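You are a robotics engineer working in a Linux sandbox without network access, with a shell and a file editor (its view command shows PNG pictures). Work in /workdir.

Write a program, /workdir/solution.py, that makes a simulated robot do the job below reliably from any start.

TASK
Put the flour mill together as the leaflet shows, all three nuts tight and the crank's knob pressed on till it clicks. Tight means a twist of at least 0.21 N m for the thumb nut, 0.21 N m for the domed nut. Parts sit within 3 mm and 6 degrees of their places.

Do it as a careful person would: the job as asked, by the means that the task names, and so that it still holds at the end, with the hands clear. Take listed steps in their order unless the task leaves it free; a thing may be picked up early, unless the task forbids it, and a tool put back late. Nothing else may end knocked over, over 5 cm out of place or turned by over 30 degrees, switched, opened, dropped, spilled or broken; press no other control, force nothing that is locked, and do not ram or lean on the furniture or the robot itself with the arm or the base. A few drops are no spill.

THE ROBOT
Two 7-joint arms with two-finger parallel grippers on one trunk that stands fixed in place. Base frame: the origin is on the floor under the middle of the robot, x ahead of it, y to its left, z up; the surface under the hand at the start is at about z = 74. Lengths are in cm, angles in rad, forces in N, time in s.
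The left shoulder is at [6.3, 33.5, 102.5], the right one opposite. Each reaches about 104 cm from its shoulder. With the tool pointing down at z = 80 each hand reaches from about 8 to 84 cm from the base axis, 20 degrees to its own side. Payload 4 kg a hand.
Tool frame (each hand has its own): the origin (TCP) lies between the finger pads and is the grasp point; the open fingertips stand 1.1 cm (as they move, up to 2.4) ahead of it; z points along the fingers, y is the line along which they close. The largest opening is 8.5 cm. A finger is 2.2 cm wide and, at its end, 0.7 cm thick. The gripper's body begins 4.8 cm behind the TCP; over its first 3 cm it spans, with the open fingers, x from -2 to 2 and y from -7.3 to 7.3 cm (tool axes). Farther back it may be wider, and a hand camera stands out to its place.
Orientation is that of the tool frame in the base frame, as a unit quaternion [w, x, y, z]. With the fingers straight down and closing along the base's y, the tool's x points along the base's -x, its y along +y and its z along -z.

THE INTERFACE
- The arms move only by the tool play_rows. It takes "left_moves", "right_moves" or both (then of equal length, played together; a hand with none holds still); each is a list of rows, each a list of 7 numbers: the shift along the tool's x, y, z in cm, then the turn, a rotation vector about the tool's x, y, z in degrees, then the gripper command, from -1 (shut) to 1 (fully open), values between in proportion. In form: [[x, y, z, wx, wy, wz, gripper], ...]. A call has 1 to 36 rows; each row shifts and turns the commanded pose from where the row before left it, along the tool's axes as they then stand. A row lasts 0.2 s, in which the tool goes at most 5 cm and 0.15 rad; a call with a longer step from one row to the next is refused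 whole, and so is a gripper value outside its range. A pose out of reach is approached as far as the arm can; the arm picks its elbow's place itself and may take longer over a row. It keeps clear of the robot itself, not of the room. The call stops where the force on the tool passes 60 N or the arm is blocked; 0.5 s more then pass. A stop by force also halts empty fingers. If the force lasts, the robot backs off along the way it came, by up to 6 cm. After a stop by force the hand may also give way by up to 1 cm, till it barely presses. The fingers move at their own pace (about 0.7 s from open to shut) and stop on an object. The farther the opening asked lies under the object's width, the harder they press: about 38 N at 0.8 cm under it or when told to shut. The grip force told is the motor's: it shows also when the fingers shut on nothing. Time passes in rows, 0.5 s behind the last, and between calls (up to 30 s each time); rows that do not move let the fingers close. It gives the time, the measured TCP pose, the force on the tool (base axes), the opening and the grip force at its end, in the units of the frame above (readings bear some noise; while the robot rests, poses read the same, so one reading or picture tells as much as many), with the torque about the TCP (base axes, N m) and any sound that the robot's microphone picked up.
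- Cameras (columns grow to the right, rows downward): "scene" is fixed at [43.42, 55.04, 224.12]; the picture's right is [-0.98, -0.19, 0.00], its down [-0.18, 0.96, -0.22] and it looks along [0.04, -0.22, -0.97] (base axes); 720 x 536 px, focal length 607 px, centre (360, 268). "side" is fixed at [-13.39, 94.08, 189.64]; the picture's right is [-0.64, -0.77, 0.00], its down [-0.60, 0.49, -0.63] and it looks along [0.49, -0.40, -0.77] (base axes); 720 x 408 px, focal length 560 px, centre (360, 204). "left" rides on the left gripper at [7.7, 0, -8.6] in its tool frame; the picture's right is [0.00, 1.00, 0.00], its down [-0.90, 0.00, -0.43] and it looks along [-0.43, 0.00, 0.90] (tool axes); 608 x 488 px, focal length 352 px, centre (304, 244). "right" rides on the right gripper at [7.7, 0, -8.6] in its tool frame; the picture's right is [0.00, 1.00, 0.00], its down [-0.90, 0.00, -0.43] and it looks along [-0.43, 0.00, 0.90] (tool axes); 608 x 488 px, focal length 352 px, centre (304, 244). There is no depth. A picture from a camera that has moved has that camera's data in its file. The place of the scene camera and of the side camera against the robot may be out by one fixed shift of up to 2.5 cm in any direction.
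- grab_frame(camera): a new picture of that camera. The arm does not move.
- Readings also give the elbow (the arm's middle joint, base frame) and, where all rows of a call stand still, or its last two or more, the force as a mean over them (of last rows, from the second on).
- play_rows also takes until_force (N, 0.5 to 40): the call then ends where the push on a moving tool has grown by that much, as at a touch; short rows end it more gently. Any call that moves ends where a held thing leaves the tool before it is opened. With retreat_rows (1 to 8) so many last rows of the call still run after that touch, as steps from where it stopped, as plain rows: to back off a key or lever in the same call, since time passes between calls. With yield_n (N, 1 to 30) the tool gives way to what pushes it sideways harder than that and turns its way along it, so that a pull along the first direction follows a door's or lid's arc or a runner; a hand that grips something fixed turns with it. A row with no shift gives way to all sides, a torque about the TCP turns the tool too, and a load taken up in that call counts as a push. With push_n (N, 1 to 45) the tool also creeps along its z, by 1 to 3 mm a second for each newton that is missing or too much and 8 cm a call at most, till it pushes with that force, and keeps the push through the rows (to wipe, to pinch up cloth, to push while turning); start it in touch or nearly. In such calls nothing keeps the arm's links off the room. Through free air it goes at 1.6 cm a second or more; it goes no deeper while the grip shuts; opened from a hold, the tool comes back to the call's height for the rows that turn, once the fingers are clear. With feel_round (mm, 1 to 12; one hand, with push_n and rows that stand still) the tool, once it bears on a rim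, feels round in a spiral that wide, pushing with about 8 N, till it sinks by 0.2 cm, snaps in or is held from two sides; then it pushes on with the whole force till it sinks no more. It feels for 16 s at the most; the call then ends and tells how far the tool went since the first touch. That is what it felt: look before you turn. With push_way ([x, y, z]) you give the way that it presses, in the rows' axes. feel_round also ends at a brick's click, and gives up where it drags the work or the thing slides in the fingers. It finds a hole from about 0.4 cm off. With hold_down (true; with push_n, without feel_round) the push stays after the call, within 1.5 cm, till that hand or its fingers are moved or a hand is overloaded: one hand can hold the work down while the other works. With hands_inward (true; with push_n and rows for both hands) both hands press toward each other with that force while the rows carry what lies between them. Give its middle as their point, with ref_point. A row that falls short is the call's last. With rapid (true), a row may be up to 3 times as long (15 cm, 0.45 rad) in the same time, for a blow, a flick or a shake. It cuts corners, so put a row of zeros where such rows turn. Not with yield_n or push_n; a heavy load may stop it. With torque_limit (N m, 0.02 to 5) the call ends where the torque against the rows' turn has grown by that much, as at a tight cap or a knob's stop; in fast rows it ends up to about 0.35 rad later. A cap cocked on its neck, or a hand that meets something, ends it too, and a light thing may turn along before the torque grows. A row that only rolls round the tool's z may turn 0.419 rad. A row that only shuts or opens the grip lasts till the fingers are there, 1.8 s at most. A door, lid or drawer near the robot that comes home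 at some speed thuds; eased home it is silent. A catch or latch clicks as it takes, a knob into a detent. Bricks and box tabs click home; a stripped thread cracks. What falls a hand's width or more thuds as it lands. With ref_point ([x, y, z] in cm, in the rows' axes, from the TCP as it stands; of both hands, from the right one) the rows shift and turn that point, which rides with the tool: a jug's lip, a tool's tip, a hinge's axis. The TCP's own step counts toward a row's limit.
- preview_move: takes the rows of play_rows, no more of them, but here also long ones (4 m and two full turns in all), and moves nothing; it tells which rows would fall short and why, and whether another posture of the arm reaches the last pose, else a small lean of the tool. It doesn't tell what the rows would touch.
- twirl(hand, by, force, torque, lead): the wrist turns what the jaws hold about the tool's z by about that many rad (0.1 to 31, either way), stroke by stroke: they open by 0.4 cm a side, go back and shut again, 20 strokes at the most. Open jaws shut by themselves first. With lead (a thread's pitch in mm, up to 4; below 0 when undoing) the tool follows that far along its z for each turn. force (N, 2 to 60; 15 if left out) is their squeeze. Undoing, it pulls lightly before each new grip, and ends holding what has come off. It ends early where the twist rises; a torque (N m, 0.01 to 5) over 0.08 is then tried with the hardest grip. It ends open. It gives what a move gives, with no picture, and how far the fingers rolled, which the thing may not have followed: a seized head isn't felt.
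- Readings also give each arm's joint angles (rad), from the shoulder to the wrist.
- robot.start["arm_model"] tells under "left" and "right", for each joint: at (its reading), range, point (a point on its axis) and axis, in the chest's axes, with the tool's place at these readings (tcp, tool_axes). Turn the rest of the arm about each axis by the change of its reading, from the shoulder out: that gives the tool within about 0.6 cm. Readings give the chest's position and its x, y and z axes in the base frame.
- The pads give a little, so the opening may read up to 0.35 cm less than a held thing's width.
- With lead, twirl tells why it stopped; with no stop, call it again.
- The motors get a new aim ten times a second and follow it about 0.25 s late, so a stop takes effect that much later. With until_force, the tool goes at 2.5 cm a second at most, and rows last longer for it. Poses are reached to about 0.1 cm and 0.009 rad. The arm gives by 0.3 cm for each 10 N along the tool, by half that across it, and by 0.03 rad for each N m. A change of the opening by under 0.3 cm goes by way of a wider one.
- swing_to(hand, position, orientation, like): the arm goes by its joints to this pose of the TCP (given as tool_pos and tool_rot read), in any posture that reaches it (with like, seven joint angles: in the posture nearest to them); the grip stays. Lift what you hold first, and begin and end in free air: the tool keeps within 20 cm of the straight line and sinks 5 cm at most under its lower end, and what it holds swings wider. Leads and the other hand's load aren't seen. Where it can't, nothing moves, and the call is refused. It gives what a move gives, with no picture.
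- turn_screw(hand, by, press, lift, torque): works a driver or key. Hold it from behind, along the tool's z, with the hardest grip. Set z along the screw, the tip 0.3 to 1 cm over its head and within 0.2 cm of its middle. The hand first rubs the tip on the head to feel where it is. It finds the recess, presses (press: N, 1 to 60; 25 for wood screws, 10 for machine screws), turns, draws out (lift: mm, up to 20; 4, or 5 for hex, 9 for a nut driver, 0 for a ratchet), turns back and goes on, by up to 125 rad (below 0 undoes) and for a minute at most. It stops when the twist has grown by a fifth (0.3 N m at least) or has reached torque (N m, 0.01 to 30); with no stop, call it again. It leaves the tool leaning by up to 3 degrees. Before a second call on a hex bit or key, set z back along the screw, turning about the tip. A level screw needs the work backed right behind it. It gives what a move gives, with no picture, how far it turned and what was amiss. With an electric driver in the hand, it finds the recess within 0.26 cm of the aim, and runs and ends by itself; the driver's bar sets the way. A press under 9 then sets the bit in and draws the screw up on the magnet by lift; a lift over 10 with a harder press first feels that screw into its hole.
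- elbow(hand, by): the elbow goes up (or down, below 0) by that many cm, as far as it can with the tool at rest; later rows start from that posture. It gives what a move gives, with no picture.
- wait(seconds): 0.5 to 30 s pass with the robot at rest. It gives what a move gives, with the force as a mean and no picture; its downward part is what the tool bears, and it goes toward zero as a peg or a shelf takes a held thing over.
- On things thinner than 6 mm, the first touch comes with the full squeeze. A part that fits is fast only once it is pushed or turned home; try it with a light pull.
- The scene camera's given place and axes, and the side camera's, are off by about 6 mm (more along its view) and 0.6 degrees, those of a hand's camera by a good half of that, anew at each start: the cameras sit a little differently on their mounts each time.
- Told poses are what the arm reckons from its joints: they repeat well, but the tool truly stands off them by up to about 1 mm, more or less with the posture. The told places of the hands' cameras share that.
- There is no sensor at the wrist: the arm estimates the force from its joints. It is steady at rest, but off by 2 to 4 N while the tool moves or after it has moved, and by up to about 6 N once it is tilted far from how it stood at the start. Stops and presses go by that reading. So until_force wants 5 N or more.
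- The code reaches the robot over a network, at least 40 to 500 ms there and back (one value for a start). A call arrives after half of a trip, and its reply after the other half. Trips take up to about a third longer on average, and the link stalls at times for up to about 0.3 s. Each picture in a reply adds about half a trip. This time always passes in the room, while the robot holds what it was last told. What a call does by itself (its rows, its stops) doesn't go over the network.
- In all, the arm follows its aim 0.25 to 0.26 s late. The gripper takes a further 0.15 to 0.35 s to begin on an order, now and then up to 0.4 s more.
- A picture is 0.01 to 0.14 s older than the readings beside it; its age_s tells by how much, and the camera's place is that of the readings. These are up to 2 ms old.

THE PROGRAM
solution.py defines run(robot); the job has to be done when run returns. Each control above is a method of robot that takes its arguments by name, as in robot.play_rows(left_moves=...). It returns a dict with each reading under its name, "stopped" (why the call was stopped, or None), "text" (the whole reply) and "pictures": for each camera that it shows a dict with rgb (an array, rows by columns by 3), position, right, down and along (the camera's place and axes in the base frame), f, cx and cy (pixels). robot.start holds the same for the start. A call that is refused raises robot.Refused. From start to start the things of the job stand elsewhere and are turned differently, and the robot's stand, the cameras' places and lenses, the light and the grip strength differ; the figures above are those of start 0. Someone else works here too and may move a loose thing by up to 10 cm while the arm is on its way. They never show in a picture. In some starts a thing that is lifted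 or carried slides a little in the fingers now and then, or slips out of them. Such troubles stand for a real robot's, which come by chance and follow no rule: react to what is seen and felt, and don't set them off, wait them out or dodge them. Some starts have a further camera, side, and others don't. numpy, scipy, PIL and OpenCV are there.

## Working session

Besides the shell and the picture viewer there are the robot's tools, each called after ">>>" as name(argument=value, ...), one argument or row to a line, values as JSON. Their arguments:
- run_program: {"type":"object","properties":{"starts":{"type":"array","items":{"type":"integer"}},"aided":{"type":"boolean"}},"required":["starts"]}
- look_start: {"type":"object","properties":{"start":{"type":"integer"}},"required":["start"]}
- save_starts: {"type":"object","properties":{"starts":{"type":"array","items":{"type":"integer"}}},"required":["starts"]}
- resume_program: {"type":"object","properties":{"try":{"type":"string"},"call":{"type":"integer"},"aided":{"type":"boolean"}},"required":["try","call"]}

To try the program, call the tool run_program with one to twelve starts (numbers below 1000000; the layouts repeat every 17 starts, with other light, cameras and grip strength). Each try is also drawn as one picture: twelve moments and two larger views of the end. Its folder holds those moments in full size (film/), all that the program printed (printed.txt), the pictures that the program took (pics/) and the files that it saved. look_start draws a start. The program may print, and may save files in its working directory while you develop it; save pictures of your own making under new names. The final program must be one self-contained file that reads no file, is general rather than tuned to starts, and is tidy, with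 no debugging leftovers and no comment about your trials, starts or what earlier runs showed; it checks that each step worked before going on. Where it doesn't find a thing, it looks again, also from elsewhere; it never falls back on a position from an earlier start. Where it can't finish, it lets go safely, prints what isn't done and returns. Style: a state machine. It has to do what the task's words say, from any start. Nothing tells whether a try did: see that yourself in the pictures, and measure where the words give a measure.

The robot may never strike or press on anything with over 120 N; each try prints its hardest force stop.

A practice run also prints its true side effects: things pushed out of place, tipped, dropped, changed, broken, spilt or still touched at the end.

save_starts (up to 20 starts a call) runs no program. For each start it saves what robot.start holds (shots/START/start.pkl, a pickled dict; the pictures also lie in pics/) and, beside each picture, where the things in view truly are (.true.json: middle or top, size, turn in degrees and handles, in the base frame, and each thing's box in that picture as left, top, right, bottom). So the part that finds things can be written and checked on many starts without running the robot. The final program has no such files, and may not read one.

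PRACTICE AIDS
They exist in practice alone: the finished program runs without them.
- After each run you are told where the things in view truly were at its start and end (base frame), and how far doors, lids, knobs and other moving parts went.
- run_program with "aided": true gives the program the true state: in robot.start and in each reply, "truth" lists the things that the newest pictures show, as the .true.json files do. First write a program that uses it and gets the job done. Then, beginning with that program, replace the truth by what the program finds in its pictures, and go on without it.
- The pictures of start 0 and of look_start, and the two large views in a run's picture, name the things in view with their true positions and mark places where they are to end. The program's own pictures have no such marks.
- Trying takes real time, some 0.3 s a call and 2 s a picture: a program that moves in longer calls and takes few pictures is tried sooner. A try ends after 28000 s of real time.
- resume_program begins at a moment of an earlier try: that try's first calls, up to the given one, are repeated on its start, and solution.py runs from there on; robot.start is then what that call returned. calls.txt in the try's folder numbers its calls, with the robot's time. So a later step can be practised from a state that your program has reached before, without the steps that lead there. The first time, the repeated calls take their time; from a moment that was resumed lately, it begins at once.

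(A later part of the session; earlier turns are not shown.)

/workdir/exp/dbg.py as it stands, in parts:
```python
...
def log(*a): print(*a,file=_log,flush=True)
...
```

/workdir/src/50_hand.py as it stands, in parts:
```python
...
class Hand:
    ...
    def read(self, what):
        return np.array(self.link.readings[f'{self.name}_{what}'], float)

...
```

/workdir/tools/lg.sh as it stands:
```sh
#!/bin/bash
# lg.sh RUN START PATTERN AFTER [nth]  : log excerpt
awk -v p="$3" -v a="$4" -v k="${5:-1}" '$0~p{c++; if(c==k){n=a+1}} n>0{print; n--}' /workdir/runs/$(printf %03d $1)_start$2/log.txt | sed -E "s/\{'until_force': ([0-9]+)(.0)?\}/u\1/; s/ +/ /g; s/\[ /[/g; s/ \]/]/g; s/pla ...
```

```bash
cd /workdir
grep -m18 "found" runs/014_start35/log.txt | grep -E "domed|knob|thumb|crank" ; grep -A8 "^APPROACH domed\|^APPROACH knob" runs/014_start35/log.txt | grep -m4 "fit measure" | cut -c1-80; python - <<'E'
import re,glob
for r in sorted(glob.glob('/workdir/runs/01[24]_start*')):
    L=open(r+'/log.txt').read().split('\nTIGHTEN ')
    o=[]
    for pre,b in zip(L,L[1:]):
        z0=re.findall(r'part \[.*? ([\d.]+) *\]',pre.split('\nSTEADY')[0])[-1]
        b=re.split(r'\n(?:RELEASE|RECOVER)',b)[0]
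        t=[float(x) for x in re.findall(r"'fingers rolled': ([-\d.]+)",b)]; z=re.findall(r'part \[.*? ([\d.]+) *\]',b)
        seat=95 if b[0]=='t' else 98.62
        if z: o.append(f"{b[0]} h0 {float(z0)-seat:.2f} n {sum(t)/6.283:.1f} h {float(z[-1])-seat:.2f} T{re.findall(r'torque.: ([0-9.]{3,4})',b)[-1]}")
    if o: print(r[-11:],' | '.join(o))
E
```

```text
    found thumb nut (array([ -7.29, -13.59,  75.91]), 0)
    found thumb nut (array([  6.95, -34.98,  75.91]), 0)
    found crank (array([ 9.19,  4.3 , 75.75]), 0)
    found domed nut (array([ -4.57, -36.  ,  76.41]), 0)
    found knob (array([  8.97, -26.14,  76.15]), 0)
    fit measure DOMED_NUT sup 0.38 c [ -4.47 -36.08  76.41] d [-0.02 -0.1  -0.  
    fit measure DOMED_NUT sup 0.42 c [ -4.6  -36.32  76.41] d [-0.06  0.06  0.  
/012_start1 t h0 0.76 n 6.0 h 0.16 T0.33 | t h0 0.73 n 6.3 h 0.47 T0.33
012_start19 t h0 0.78 n 6.0 h 0.20 T0.33 | t h0 0.75 n 6.0 h 0.19 T0.33 | d h0 0.68 n 5.8 h 0.46 T0.33
012_start24 t h0 0.70 n 6.1 h 0.18 T0.33 | t h0 0.79 n 7.1 h -0.09 T0.8 | d h0 0.72 n 5.9 h 0.21 T0.33
012_start25 t h0 0.77 n 6.1 h 0.24 T0.33 | t h0 0.74 n 7.2 h 0.21 T0.8 | d h0 0.66 n 5.9 h 0.29 T0.33
012_start26 t h0 0.78 n 6.0 h 0.27 T0.33 | t h0 0.74 n 6.6 h 0.24 T0.8 | d h0 0.76 n 5.9 h 0.11 T0.33
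012_start27 t h0 0.78 n 6.0 h 0.21 T0.33 | t h0 0.84 n 6.1 h 0.11 T0.33
012_start29 t h0 0.82 n 6.0 h 0.20 T0.33 | t h0 0.82 n 6.1 h 0.10 T0.33 | d h0 0.67 n 5.8 h 0.29 T0.33
/012_start3 t h0 0.77 n 6.0 h 0.18 T0.33 | t h0 0.60 n 5.9 h 0.24 T0.33
012_start30 t h0 0.81 n 6.1 h 0.24 T0.33 | t h0 0.78 n 7.8 h 0.14 T0.8
012_start33 t h0 0.77 n 6.0 h 0.15 T0.33 | t h0 0.73 n 6.0 h 0.22 T0.33 | d h0 0.69 n 5.6 h 0.19 T0.33
014_start34 t h0 0.78 n 6.2 h 0.31 T0.42 | t h0 0.67 n 6.0 h 0.23 T0.42 | d h0 0.70 n 5.8 h 0.34 T0.42
014_start35 t h0 0.75 n 6.1 h 0.20 T0.42 | t h0 0.74 n 6.0 h 0.14 T0.42 | d h0 0.69 n 5.6 h -0.06 T0.42
014_start37 t h0 0.76 n 6.1 h 0.21 T0.42 | t h0 0.79 n 6.1 h 0.27 T0.42 | d h0 0.72 n 4.6 h 1.08 T0.25 | d h0 1.08 n 0.9 h 0.03 T0.42
014_start38 t h0 0.73 n 6.0 h 0.13 T0.42 | t h0 0.73 n 6.0 h 0.30 T0.42 | d h0 0.71 n 5.9 h 0.24 T0.42
014_start39 t h0 0.78 n 6.0 h 0.18 T0.42 | t h0 0.67 n 6.0 h 0.16 T0.42 | d h0 0.65 n 5.8 h 0.03 T0.42
014_start40 t h0 0.84 n 6.0 h 0.30 T0.33 | t h0 0.74 n 6.1 h 0.27 T0.33 | d h0 0.72 n 5.9 h 0.13 T0.33
014_start44 t h0 0.72 n 6.0 h 0.24 T0.33 | t h0 0.76 n 6.0 h 0.17 T0.33 | d h0 0.78 n 5.9 h -0.01 T0.33
014_start45 t h0 0.79 n 6.0 h 0.23 T0.33 | t h0 0.84 n 6.0 h 0.22 T0.34 | d h0 0.73 n 5.8 h 0.24 T0.33
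014_start47 t h0 0.73 n 6.0 h 0.15 T0.37 | t h0 0.74 n 5.9 h -0.02 T0.37 | d h0 0.58 n 5.8 h 0.01 T0.38
014_start48 t h0 0.84 n 6.0 h 0.19 T0.38 | t h0 0.76 n 6.1 h 0.25 T0.37 | d h0 0.75 n 5.9 h 0.00 T0.37
```

```bash
cd /workdir; W=150 tools/lg.sh 14 47 "^CARRY feed worm" 75 | grep -vE "swing|fit (track|find_st|fit_sq)|likeness" | sed -E 's/ w [0-9.]+//; s/ z \[.*//' | head -60
```

```text
CARRY feed worm cpu 120 
 look v57 call 257 TRUE [0.22 0.13 104.1] yaw 90.0 tilt 0
 fit load WORM sup 0.53 c [0.32 0.17 103.91] d [0.36 0.16 -0.1] rot [0 0 0.] yaw 90.3 tilt 0.0
 fit sight_spindle SPINDLE sup 0.44 c [-0.09 0.06 90.4] d [-0.01 -0.01 -0.] rot [0.1 0 -0.1] yaw 0.2 tilt 1.2
 #258 646s l p2 [-1.32 -0.11 105.81] F [0 0 1] part [-0.24 0.21 102.57] 
 #259 647s l p2 [-1.33 -0.15 104.24] F [-1 1 1] part [-0.25 0.17 101.] 
 #260 649s l p2 [-1.29 -0.11 103.68] F [-1 0 2] part [-0.22 0.21 100.44] 
 lead_in [-0.23 0.18 -0.]
INSERT feed worm cpu 122 
 #261 651s l p21 u7 [-1.25 -0.2 103.04] F [-2 -1 2] part [-0.17 0.12 99.8] TOUCH 
 #262 653s l p20 u7 [-1.25 -0.17 103.04] F [-2 -1 2] part [-0.16 0.13 99.81] TOUCH 
 #263 655s l p20 u7 [-1.23 -0.12 103.03] F [-2 -1 2] part [-0.15 0.18 99.79] TOUCH 
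 look v58 call 264 TRUE [-0.33 0.08 101.5] yaw 90.0 tilt 0
 fit load WORM sup 0.52 c [-0.19 0.15 101.26] d [0 0 0.] rot [0 0 0.] yaw 90.3 tilt 0.3
 wiggle at 14.57 reach 0.25
 #265 658s l p2 [-1.26 -0.16 103.26] F [-2 -1 0] part [-0.18 0.13 100.01] 
 #266 659s l p1 u10 [-1.3 -0.1 103.24] F [-1 0 1] part [-0.22 0.22 100.] 
 #267 667s l p34 u10 [-1.22 -0.15 102.99] F [-1 0 2] part [-0.08 0.1 99.76] TOUCH 
 #268 669s l p20 u7 [-1.11 -0.16 103.01] F [-2 0 3] part [0.03 0.1 99.78] TOUCH 
 #269 671s l p20 u7 [-1.14 -0.17 103.] F [-1 0 2] part [0.02 0.09 99.78] TOUCH 
 look v59 call 270 TRUE [-0.21 0.07 101.5] yaw 89.0 tilt 1
 fit load WORM sup 0.53 c [-0.02 0.1 101.27] d [0 0 0.] rot [0 0 0.] yaw 88.4 tilt 1.3
 wiggle at 14.59 reach 0.37
 #271 674s l p2 [-1.2 -0.17 103.24] F [-1 0 0] part [-0.05 0.11 100.02] 
 #272 676s l p1 u10 [-1.36 -0.17 103.25] F [0 1 0] part [-0.28 0.16 100.01] 
 #273 682s l p34 u10 [-1.1 -0.16 103.02] F [-2 0 3] part [-0.05 0.28 99.78] TOUCH 
 #274 684s l p20 u7 [-1.13 -0.14 102.93] F [-1 0 2] part [-0.05 0.29 99.7] TOUCH 
 #275 688s l p20 u7 [-1.17 -0.19 100.41] F [-2 0 3] part [-0.08 0.19 97.18] TOUCH 
 #276 690s l p20 u7 [-1.18 -0.15 100.42] F [-1 0 2] part [-0.1 0.21 97.18] TOUCH 
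 #277 692s l p20 u7 [-1.16 -0.18 100.42] F [-2 0 2] part [-0.07 0.17 97.19] TOUCH 
 look v60 call 278 TRUE [-0.23 0.06 98.9] yaw 93.0 tilt 1
 fit load WORM sup 0.51 c [-0.08 0.15 98.72] d [0 0 0.] rot [0 0 0.] yaw 93.2 tilt 0.6
 wiggle at 12.04 reach 0.25
 #279 696s l p2 [-1.15 -0.28 100.76] F [-1 0 0] part [-0.06 0.08 97.53] 
 #280 697s l p1 u10 [-1.33 -0.14 100.66] F [-1 0 0] part [-0.25 0.19 97.42] 
 #281 705s l p34 u10 [-1.15 -0.21 100.46] F [0 0 2] part [-0.04 0.09 97.23] TOUCH 
 #282 707s l p20 u7 [-1.07 -0.23 100.45] F [0 0 2] part [0.06 0.07 97.22] TOUCH 
 #283 709s l p20 u7 [-1.07 -0.24 100.46] F [0 1 2] part [0.04 0.04 97.22] TOUCH 
 look v61 call 284 TRUE [-0.15 0.01 98.9] yaw 90.0 tilt 1
 fit load WORM sup 0.52 c [0.01 0.1 98.7] d [0 0 0.] rot [0 0 0.] yaw 90.1 tilt 0.8
 wiggle at 12.04 reach 0.37
 #285 713s l p2 [-1.1 -0.15 100.72] F [0 0 0] part [0 0.14 97.48] 
 #286 714s l p1 u10 [-1.31 -0.16 100.74] F [1 0 0] part [-0.24 0.15 97.49] 
 #287 721s l p34 u10 [-1.11 -0.04 100.45] F [-1 -1 2] part [-0.03 0.37 97.22] TOUCH 
 #288 723s l p20 u7 [-1.07 -0.12 100.44] F [0 -1 2] part [0.02 0.26 97.21] TOUCH 
 #289 724s l p20 u7 [-1.08 -0.08 100.43] F [-2 0 2] part [0.02 0.3 97.2] TOUCH 
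 look v62 call 290 TRUE [-0.13 0.19 98.9] yaw 95.0 tilt 1
 fit load WORM sup 0.50 c [-0.03 0.31 98.73] d [0 0 0.] rot [0 0 0.] yaw 95.0 tilt 1.0
 wiggle at 12.04 reach 0.49
 #291 728s l p2 [-1.16 -0.03 100.76] F [-1 0 0] part [-0.07 0.38 97.53] 
 #292 729s l p2 u10 [-1.27 -0.11 100.76] F [-1 -1 0] part [-0.18 0.22 97.53] 
 #293 737s l p34 u10 [-1.05 -0.25 100.45] F [-2 0 2] part [0.09 0.05 97.23] TOUCH 
 #294 739s l p20 u7 [-0.96 -0.24 100.47] F [-2 0 2] part [0.19 0.04 97.25] TOUCH 
 #295 741s l p19 u7 [-0.95 -0.25 100.46] F [-2 0 2] part [0.2 0.06 97.24] TOUCH 
 look v63 call 296 TRUE [0.05 -0.03 98.9] yaw 89.0 tilt 1
 fit load WORM sup 0.53 c [0.17 0.01 98.69] d [-0.02 -0.01 -0.03] rot [-0.1 0 -0.1] yaw 88.3 tilt 1.3
!! SETBACK insert feed worm it does not go on
RECOVER feed worm cpu 129 
 #297 745s l p11 u12 [-0.92 -0.36 105.87] F [-2 0 0] part [0.27 -0.04 102.64] 
```

```bash
cd /workdir && ls && wc -l src/*.py
```

```text
exp
old
pics
runs
shots
solution.py
src
start0
tools
v
    18 src/00_head.py
   147 src/10_geometry.py
    83 src/20_chain.py
   139 src/30_shapes.py
   247 src/35_kit.py
   221 src/40_vision.py
   226 src/45_finder.py
   294 src/50_hand.py
   138 src/60_planner.py
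   334 src/65_bench.py
   455 src/70_job.py
  2302 total
```

```bash
cd /workdir && cat src/00_head.py src/50_hand.py
```

```text
"""Assembles the flour mill in the order of its leaflet.

Lengths are in cm, forces in N, and angles in degrees except for joints and rotation vectors.
Poses are 4 x 4 matrices in the robot's base frame.
"""
import copy
import itertools
from collections import namedtuple
from enum import Enum, auto
from functools import cached_property

import cv2
import numpy as np
from scipy.spatial.transform import Rotation


class Setback(Exception):
    """A step did not go as planned."""


# ---------------------------------------------------------------- the hands

WIDEST = 8.5
ARM_RADIUS = 5.0
CAMERA_MOUNT = shift(7.7, 0, -8.6) @ turn('y', -25.51) @ turn('z', 90)
TRUNK = [box(-15, 16, -52, 52, 0, 76), post(4, 74, 230, -9)]


def finger_joints(opening):
    """The (y, z) of a finger's linkage: inner pivot, inner hinge, outer hinge, outer bend."""
    hinge = np.array([opening / 2 + 0.78, tip_reach(opening) - 4.45])
    swing = np.arcsin(3.76 / 5.715) - np.arcsin((opening / 2 - 0.49) / 5.715) - 0.12
    bend = np.array([3.06, -8.3]) + 3.17 * np.array([np.cos(swing), np.sin(swing)])
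    return np.array([1.27, -7.7]), hinge, hinge + [1.75, -0.65], bend


def hand_balls(opening):
    """Balls that fill the hand, as rows of x, y, z and radius in the tool frame; the pads come first."""
    half, tip = opening / 2, tip_reach(opening)
    pivot, hinge, outer, bend = finger_joints(opening)
    side = [(x, half + 0.35, tip - back, 0.35) for x in (-0.75, 0, 0.75) for back in (0.38, 1.1, 1.9, 2.7, 3.4)]
    side += [(0, half + 0.75, tip - back, 0.7) for back in (1.9, 2.8, 3.7)]
    side += [(x, *spot, 0.65) for x in (-1.35, 0, 1.35) for spot in np.linspace(hinge, pivot, 5)[:4]]
    side += [(x, *spot, 0.8) for x in (-0.6, 0.6) for spot in np.linspace(outer, bend, 4)]
    side += [(x, 0.9, -5.8, 1.0) for x in (-1, 1)]
    side += [(0, 2, -8, 2), (-4.3, 0.9, -9.5, 1.5), (6.3, 3.2, -14.7, 2.1)]
    balls = [(x, sign * y, z, radius) for x, y, z, radius in side for sign in (1, -1)]
    balls += [(2.6, 0, -9.8, 1.4), (5.5, 0, -11.2, 1.1), (8.2, 0, -10.0, 1.9), (6.3, 0, -14.7, 2.1)]
    return np.array(balls + [(0, 0, z, 4.3) for z in (-12, -16, -21, -26, -31)])


def hand_solids(opening):
    """Boxes round what the hand's own camera sees of it, in the tool frame."""
    half, tip = opening / 2, tip_reach(opening)
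    pivot, hinge, outer, _ = finger_joints(opening)
    solids = [box(-2, 2, -1.7, 1.7, -8, -4.75)]
    for sign in (1, -1):
        solids += [box(-1.2, 1.2, sign * (half - 0.08), sign * (half + 0.85), tip - 3.85, tip + 0.08),
                   box(-0.8, 0.8, sign * half, sign * (half + 1.5), tip - 4.5, tip - 0.6)]
        for a, b, width in ((pivot, hinge, 2.0), (outer, hinge, 1.4)):
            lean = np.degrees(np.arctan2(sign * (a[0] - b[0]), b[1] - a[1]))
            pose = shift(0, sign * (a[0] + b[0]) / 2, (a[1] + b[1]) / 2) @ turn('x', lean)
            solids.append(Solid(pose, [width, 0.7, np.linalg.norm(b - a) / 2 + 0.65]))
    return solids


def quaternion(pose):
    return np.roll(Rotation.from_matrix(pose[:3, :3]).as_quat(), 1).tolist()


class Link:
    """The line to the robot; keeps the newest readings and the sounds that were heard."""

    def __init__(self, robot):
        self.robot, self.readings, self.sounds = robot, robot.start, ''

    def call(self, control, **arguments):
        try:
            reply = getattr(self.robot, control)(**arguments)
        except self.robot.Refused as refusal:
            raise Setback(f'{control} was refused: {refusal}') from refusal
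        if 'time_s' in reply:
            self.readings = reply
            self.sounds += str(reply.get('heard') or '')
        return reply


class Hand:
    """One arm with its gripper and camera.

    Its poses are reckoned from the camera's told place, so that they agree with what the camera measures.
    """

    def __init__(self, link, name):
        self.link, self.name = link, name
        self.chain = Chain(link.robot.start['arm_model'][name], np.array(link.readings['chest position']))
        x, y, _ = self.chain.shoulder
        self.body = [post(7.5, 74, 112, x, -y), post(5.5, 74, 96, x, y), *TRUNK]
        self.correction = np.eye(4)
        self.offset = np.zeros(3)
        self.lens = View(link.robot.start['pictures'][name])
        self.opening = WIDEST
        self.load = np.zeros((0, 4))
        self.lag = np.eye(4)

    def read(self, what):
        return np.array(self.link.readings[f'{self.name}_{what}'], float)

    @property
    def pose(self):
        pose = shift(*(self.read('tool_pos') + self.offset))
        pose[:3, :3] = Rotation.from_quat(np.roll(self.read('tool_rot'), -1)).as_matrix()
        return pose

    @property
    def aimed(self):
        """The pose that the arm was last told to take; a touch or the joints' steps keep the tool off it."""
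        return self.pose @ self.lag

    @aimed.setter
    def aimed(self, pose):
        miss = distance(pose, self.pose)
        self.lag = inverse(self.pose) @ blend(pose, self.pose, 0.2 if miss < 0.15 else float(miss > 1.5))

    @property
    def width(self):
        return float(self.read('gripper_width'))

    def look(self):
        view = View(self.link.call('grab_frame', camera=self.name)['pictures'][self.name], self.correction)
        view.tool = view.told @ inverse(CAMERA_MOUNT)
        view.blockers = [solid.at(view.tool) for solid in hand_solids(self.width)]
        self.offset = self.offset + view.tool[:3, 3] - self.pose[:3, 3]
        return view

    def prospect(self, tool):
        """Stands for the view from a tool pose, to tell what would show in it."""
        view = copy.copy(self.lens)
        view.pose = tool @ CAMERA_MOUNT @ self.correction
        view.blockers = [solid.at(tool) for solid in hand_solids(self.width)]
        return view

    def solids(self):
        """The arm and hand as obstacles for the other arm."""
        _, points, tool = (value[0] for value in self.chain.links(self.read('joint angles')[None]))
        solids = [box(-5.5, 10, -4.6, 4.6, -17, -8).at(tool), box(-2, 2, -7.3, 7.3, -9, -2.5).at(tool)]
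        solids += [solid.at(tool) for solid in hand_solids(self.width)]
        for a, b in ((1, 3), (3, 5), (5, 6)):
            along = points[b] - points[a]
            pose = placed(twist(unit(np.cross(UP, along)) * np.radians(angle(UP, along))), points[a])
            solids.append(post(ARM_RADIUS, -4, np.linalg.norm(along) + 4).at(pose))
        return solids

    def follow(self, poses, **options):
        """Plays one row for each pose; tells whether it was stopped."""
        for first in range(0, len(poses), 36):
            chunk = [self.aimed, *poses[first:first + 36]]
            rows = [[*(inverse(a) @ b)[:3, 3].round(4).tolist(), *np.degrees(rotation_between(a, b)).round(4).tolist(),
                     2 * self.opening / WIDEST - 1] for a, b in zip(chunk, chunk[1:])]
            stopped = self.link.call('play_rows', **{f'{self.name}_moves': rows}, **options)['stopped']
            if stopped:
                passed = [blend(a, b, share) for a, b in zip(chunk, chunk[1:]) for share in np.linspace(0, 1, 9)]
                self.aimed = min(passed, key=lambda pose: distance(pose, self.pose))
                return True
            self.aimed = chunk[-1]
        return False

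    def slide(self, target, step=2.0, **options):
        """Moves in a straight line, in touch with something or not; tells whether it was stopped."""
        start = self.aimed
        turning = np.linalg.norm(rotation_between(start, target))
        count = 1 + int(max(distance(start, target) / step, turning / min(0.12, 0.2 * step)))
        shares = np.arange(1, count + 1) / count
        if step > 1:
            shares = np.r_[shares[:-1], 1 - 0.3 / count, 1]
        return self.follow([blend(start, target, share) for share in shares], **options)

    def move(self, target, step=2.0):
        """Moves in a straight line through free air."""
        for _ in range(3):
            stopped = self.slide(target, step)
            if stopped or distance(self.pose, target) < 0.2:
                break
            self.aimed = self.pose
        if stopped or distance(self.pose, target) > 1:
            raise Setback(f'the {self.name} hand was held up')

    def push(self, way, force, rows=3):
        """Presses along a direction of the base frame for so many rows."""
        self.follow([self.aimed] * rows, push_n=force, push_way=(way @ self.pose[:3, :3]).tolist())
        self.aimed = self.pose

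    def grip(self, opening):
        self.opening = float(np.clip(opening, 0, WIDEST))
        self.follow([self.aimed])

    def twirl(self, turns, torque, pitch):
        """Screws what stands between the fingers on by so many turns, and ends open; tells why it stopped early."""
        reply = self.link.call('twirl', hand=self.name, by=2 * np.pi * turns, torque=torque, lead=10 * pitch)
        self.opening, self.aimed = self.width, self.pose
        return reply['stopped']

    def gaps(self, postures, solids):
        """For each posture, the room round the arm, the hand and its load."""
        arm, tool = self.chain.balls(postures)
        balls = np.vstack([hand_balls(max(self.width, self.opening)), self.load])
        centres = moved(tool, balls[:, :3])
        upper_arm = np.concatenate([arm[:, :4], np.tile(self.chain.shoulder, (len(arm), 1, 1))], 1)
        own = np.linalg.norm(centres[:, :, None] - upper_arm[:, None], axis=3).min(2) - balls[:, 3] - ARM_RADIUS
        return np.min([clearance(solids, arm, ARM_RADIUS), own.min(1) - 1,
                       clearance(solids + self.body, centres, balls[:, 3])], 0)

    def reach(self, paths, solids, margin=0.25):
        """For paths of tool poses, [path, step], the cost of the best posture and that posture."""
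        count, steps = paths.shape[:2]
        postures = self.chain.postures(paths.reshape(-1, 4, 4)).reshape(count, steps, -1, 7)
        cost = self.chain.strain(postures, 0.08 + margin / 4).max(1)
        cost[np.abs(np.diff(postures, axis=1)).max((1, 3), initial=0) > 1.3] = np.inf
        cost += (0.5 if len(self.load) else 0.25) * np.abs(postures[:, 0] - self.read('joint angles')).max(-1)
        costs, best = np.full(count, np.inf), np.zeros((count, 7))
        for choice in np.argsort(cost, 1).T[:12]:
            todo = np.flatnonzero(np.isinf(costs) & np.isfinite(cost[np.arange(count), choice]))
            if len(todo):
                arm = self.chain.balls(postures[todo, :, choice[todo]].reshape(-1, 7))[0][:, :11]
                room = clearance(solids + self.body[:1], arm.reshape(len(todo), -1, 3), ARM_RADIUS)
                todo = todo[room > 2 + 4 * margin]
                costs[todo], best[todo] = cost[todo, choice[todo]], postures[todo, 0, choice[todo]]
        return costs, best

    def route(self, goal, solids):
        """Postures to swing through, without touching anything and if possible without tipping the load, or None."""
        start = self.read('joint angles')
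        tight = np.minimum(self.gaps(np.array([start, goal]), solids) - 0.1, 0.3)
        verticals = self.chain.links(np.array([start, goal]))[2][:, 2, :3]

        def is_clear(a, b, widening, tipping):
            postures = np.linspace(a, b, 3 + int(np.abs(b - a).max() / 0.03))
            tilts = np.arccos(np.clip(self.chain.links(postures)[2][:, 2, :3] @ verticals.T, -1, 1))
            if len(self.load) and np.degrees(tilts.sum(1).max()) > angle(*verticals) + 2 * tipping:
                return False
            away = np.linalg.norm(postures[:, None] - [start, goal], axis=2)
            return np.all(self.gaps(postures, solids) > np.minimum((tight + widening * away).min(1), 2.5))

        def raised(posture, height):
            pose = self.chain.links(posture[None])[2][0]
            inward = unit((self.chain.shoulder - pose[:3, 3]) * [1, 1, 0])
            for pull in (0, 5, 10) if height > pose[2, 3] + 1 else ():
                above = shift(*pull * inward + (height - pose[2, 3]) * UP) @ pose
                choices = self.chain.postures(above[None])[0]
                costs = np.linalg.norm(choices - posture, axis=1) + 0.05 * self.chain.strain(choices)
                if np.isfinite(costs.min()):
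                    return self.chain.polished(choices[costs.argmin()], above)
            return posture

        routes, climb, descent, random = [[]], [start], [goal], np.random.default_rng(0)
        for height in (90, 97, 104, 111, 118):
            climb, descent = climb + [raised(climb[-1], height)], [raised(descent[0], height)] + descent
            routes += [[descent[0]], [climb[-1]], [climb[-1], descent[0]], climb + descent]
        for spread, level in itertools.product(np.linspace(0.05, 0.45, 12), (0, 2, 3, 4, 5)):
            middle = (climb[level] + descent[-1 - level]) / 2 + random.normal(0, spread, 7)
            middle = np.clip(middle, self.chain.low + 0.2, self.chain.high - 0.2)
            routes.append([*climb[:level + 1], middle, *descent[-1 - level:]])
        for limits, route in itertools.product(((5, 25), (1, 35), (0.2, 180)), routes):
            stops = [start, *route, goal]
            swings = [(a, b) for a, b in zip(stops, stops[1:]) if np.abs(b - a).max() > 0.002]
            if all(is_clear(a, b, *limits) for a, b in swings):
                return [stop for a, b in swings for stop in self.legs(a, b)]
        return None

    def legs(self, start, goal):
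        """Splits a swing until the tool keeps near the straight line in each leg."""
        way = self.chain.links(np.linspace(start, goal, 9))[2][:, :3, 3]
        if np.linalg.norm(way - np.linspace(way[0], way[-1], 9), axis=1).max() < 4.5:
            return [goal]
        return self.legs(start, (start + goal) / 2) + self.legs((start + goal) / 2, goal)

    def swing(self, posture, pose):
        """Goes by the joints to a pose or, if that is refused, by rows; tells whether the arm took the posture."""
        try:
            stopped = self.link.call('swing_to', hand=self.name, position=(pose[:3, 3] - self.offset).tolist(),
                                     orientation=quaternion(pose), like=posture.tolist())['stopped']
            self.aimed = pose
        except Setback:
            poses = [self.aimed]
            for each in self.chain.links(np.linspace(self.read('joint angles'), posture, 300))[2]:
                if distance(poses[-1], each) > 2 or np.linalg.norm(rotation_between(poses[-1], each)) > 0.08:
                    poses.append(each)
            stopped = self.follow([*poses[1:], pose, pose])
        if stopped or distance(self.pose, pose) > 1:
            raise Setback(f'the {self.name} arm was held up')
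        return np.abs(self.read('joint angles') - posture).max() < 0.3

    def travel(self, target, solids, posture=None, opening=None):
        """Swings the arm to a tool pose, round the solids, and sets the fingers to an opening."""
        if opening is not None and opening < self.opening:
            self.grip(opening)
        if posture is None:
            (cost,), (posture,) = self.reach(target[None, None], solids)
            if np.isinf(cost):
                raise Setback(f'the {self.name} arm does not reach')
        for _ in range(4):
            stops = self.route(self.chain.polished(posture, target), solids)
            if stops is None:
                self.slide(shift(z=4) @ self.pose, 0.5, until_force=8)
            elif all(self.swing(stop, self.chain.links(stop[None])[2][0]) for stop in stops[:-1]):
                break
        else:
            raise Setback(f'the {self.name} arm has no clear way')
        if stops:
            self.swing(stops[-1], target)
        if opening is not None and opening > self.opening:
            self.grip(opening)
```

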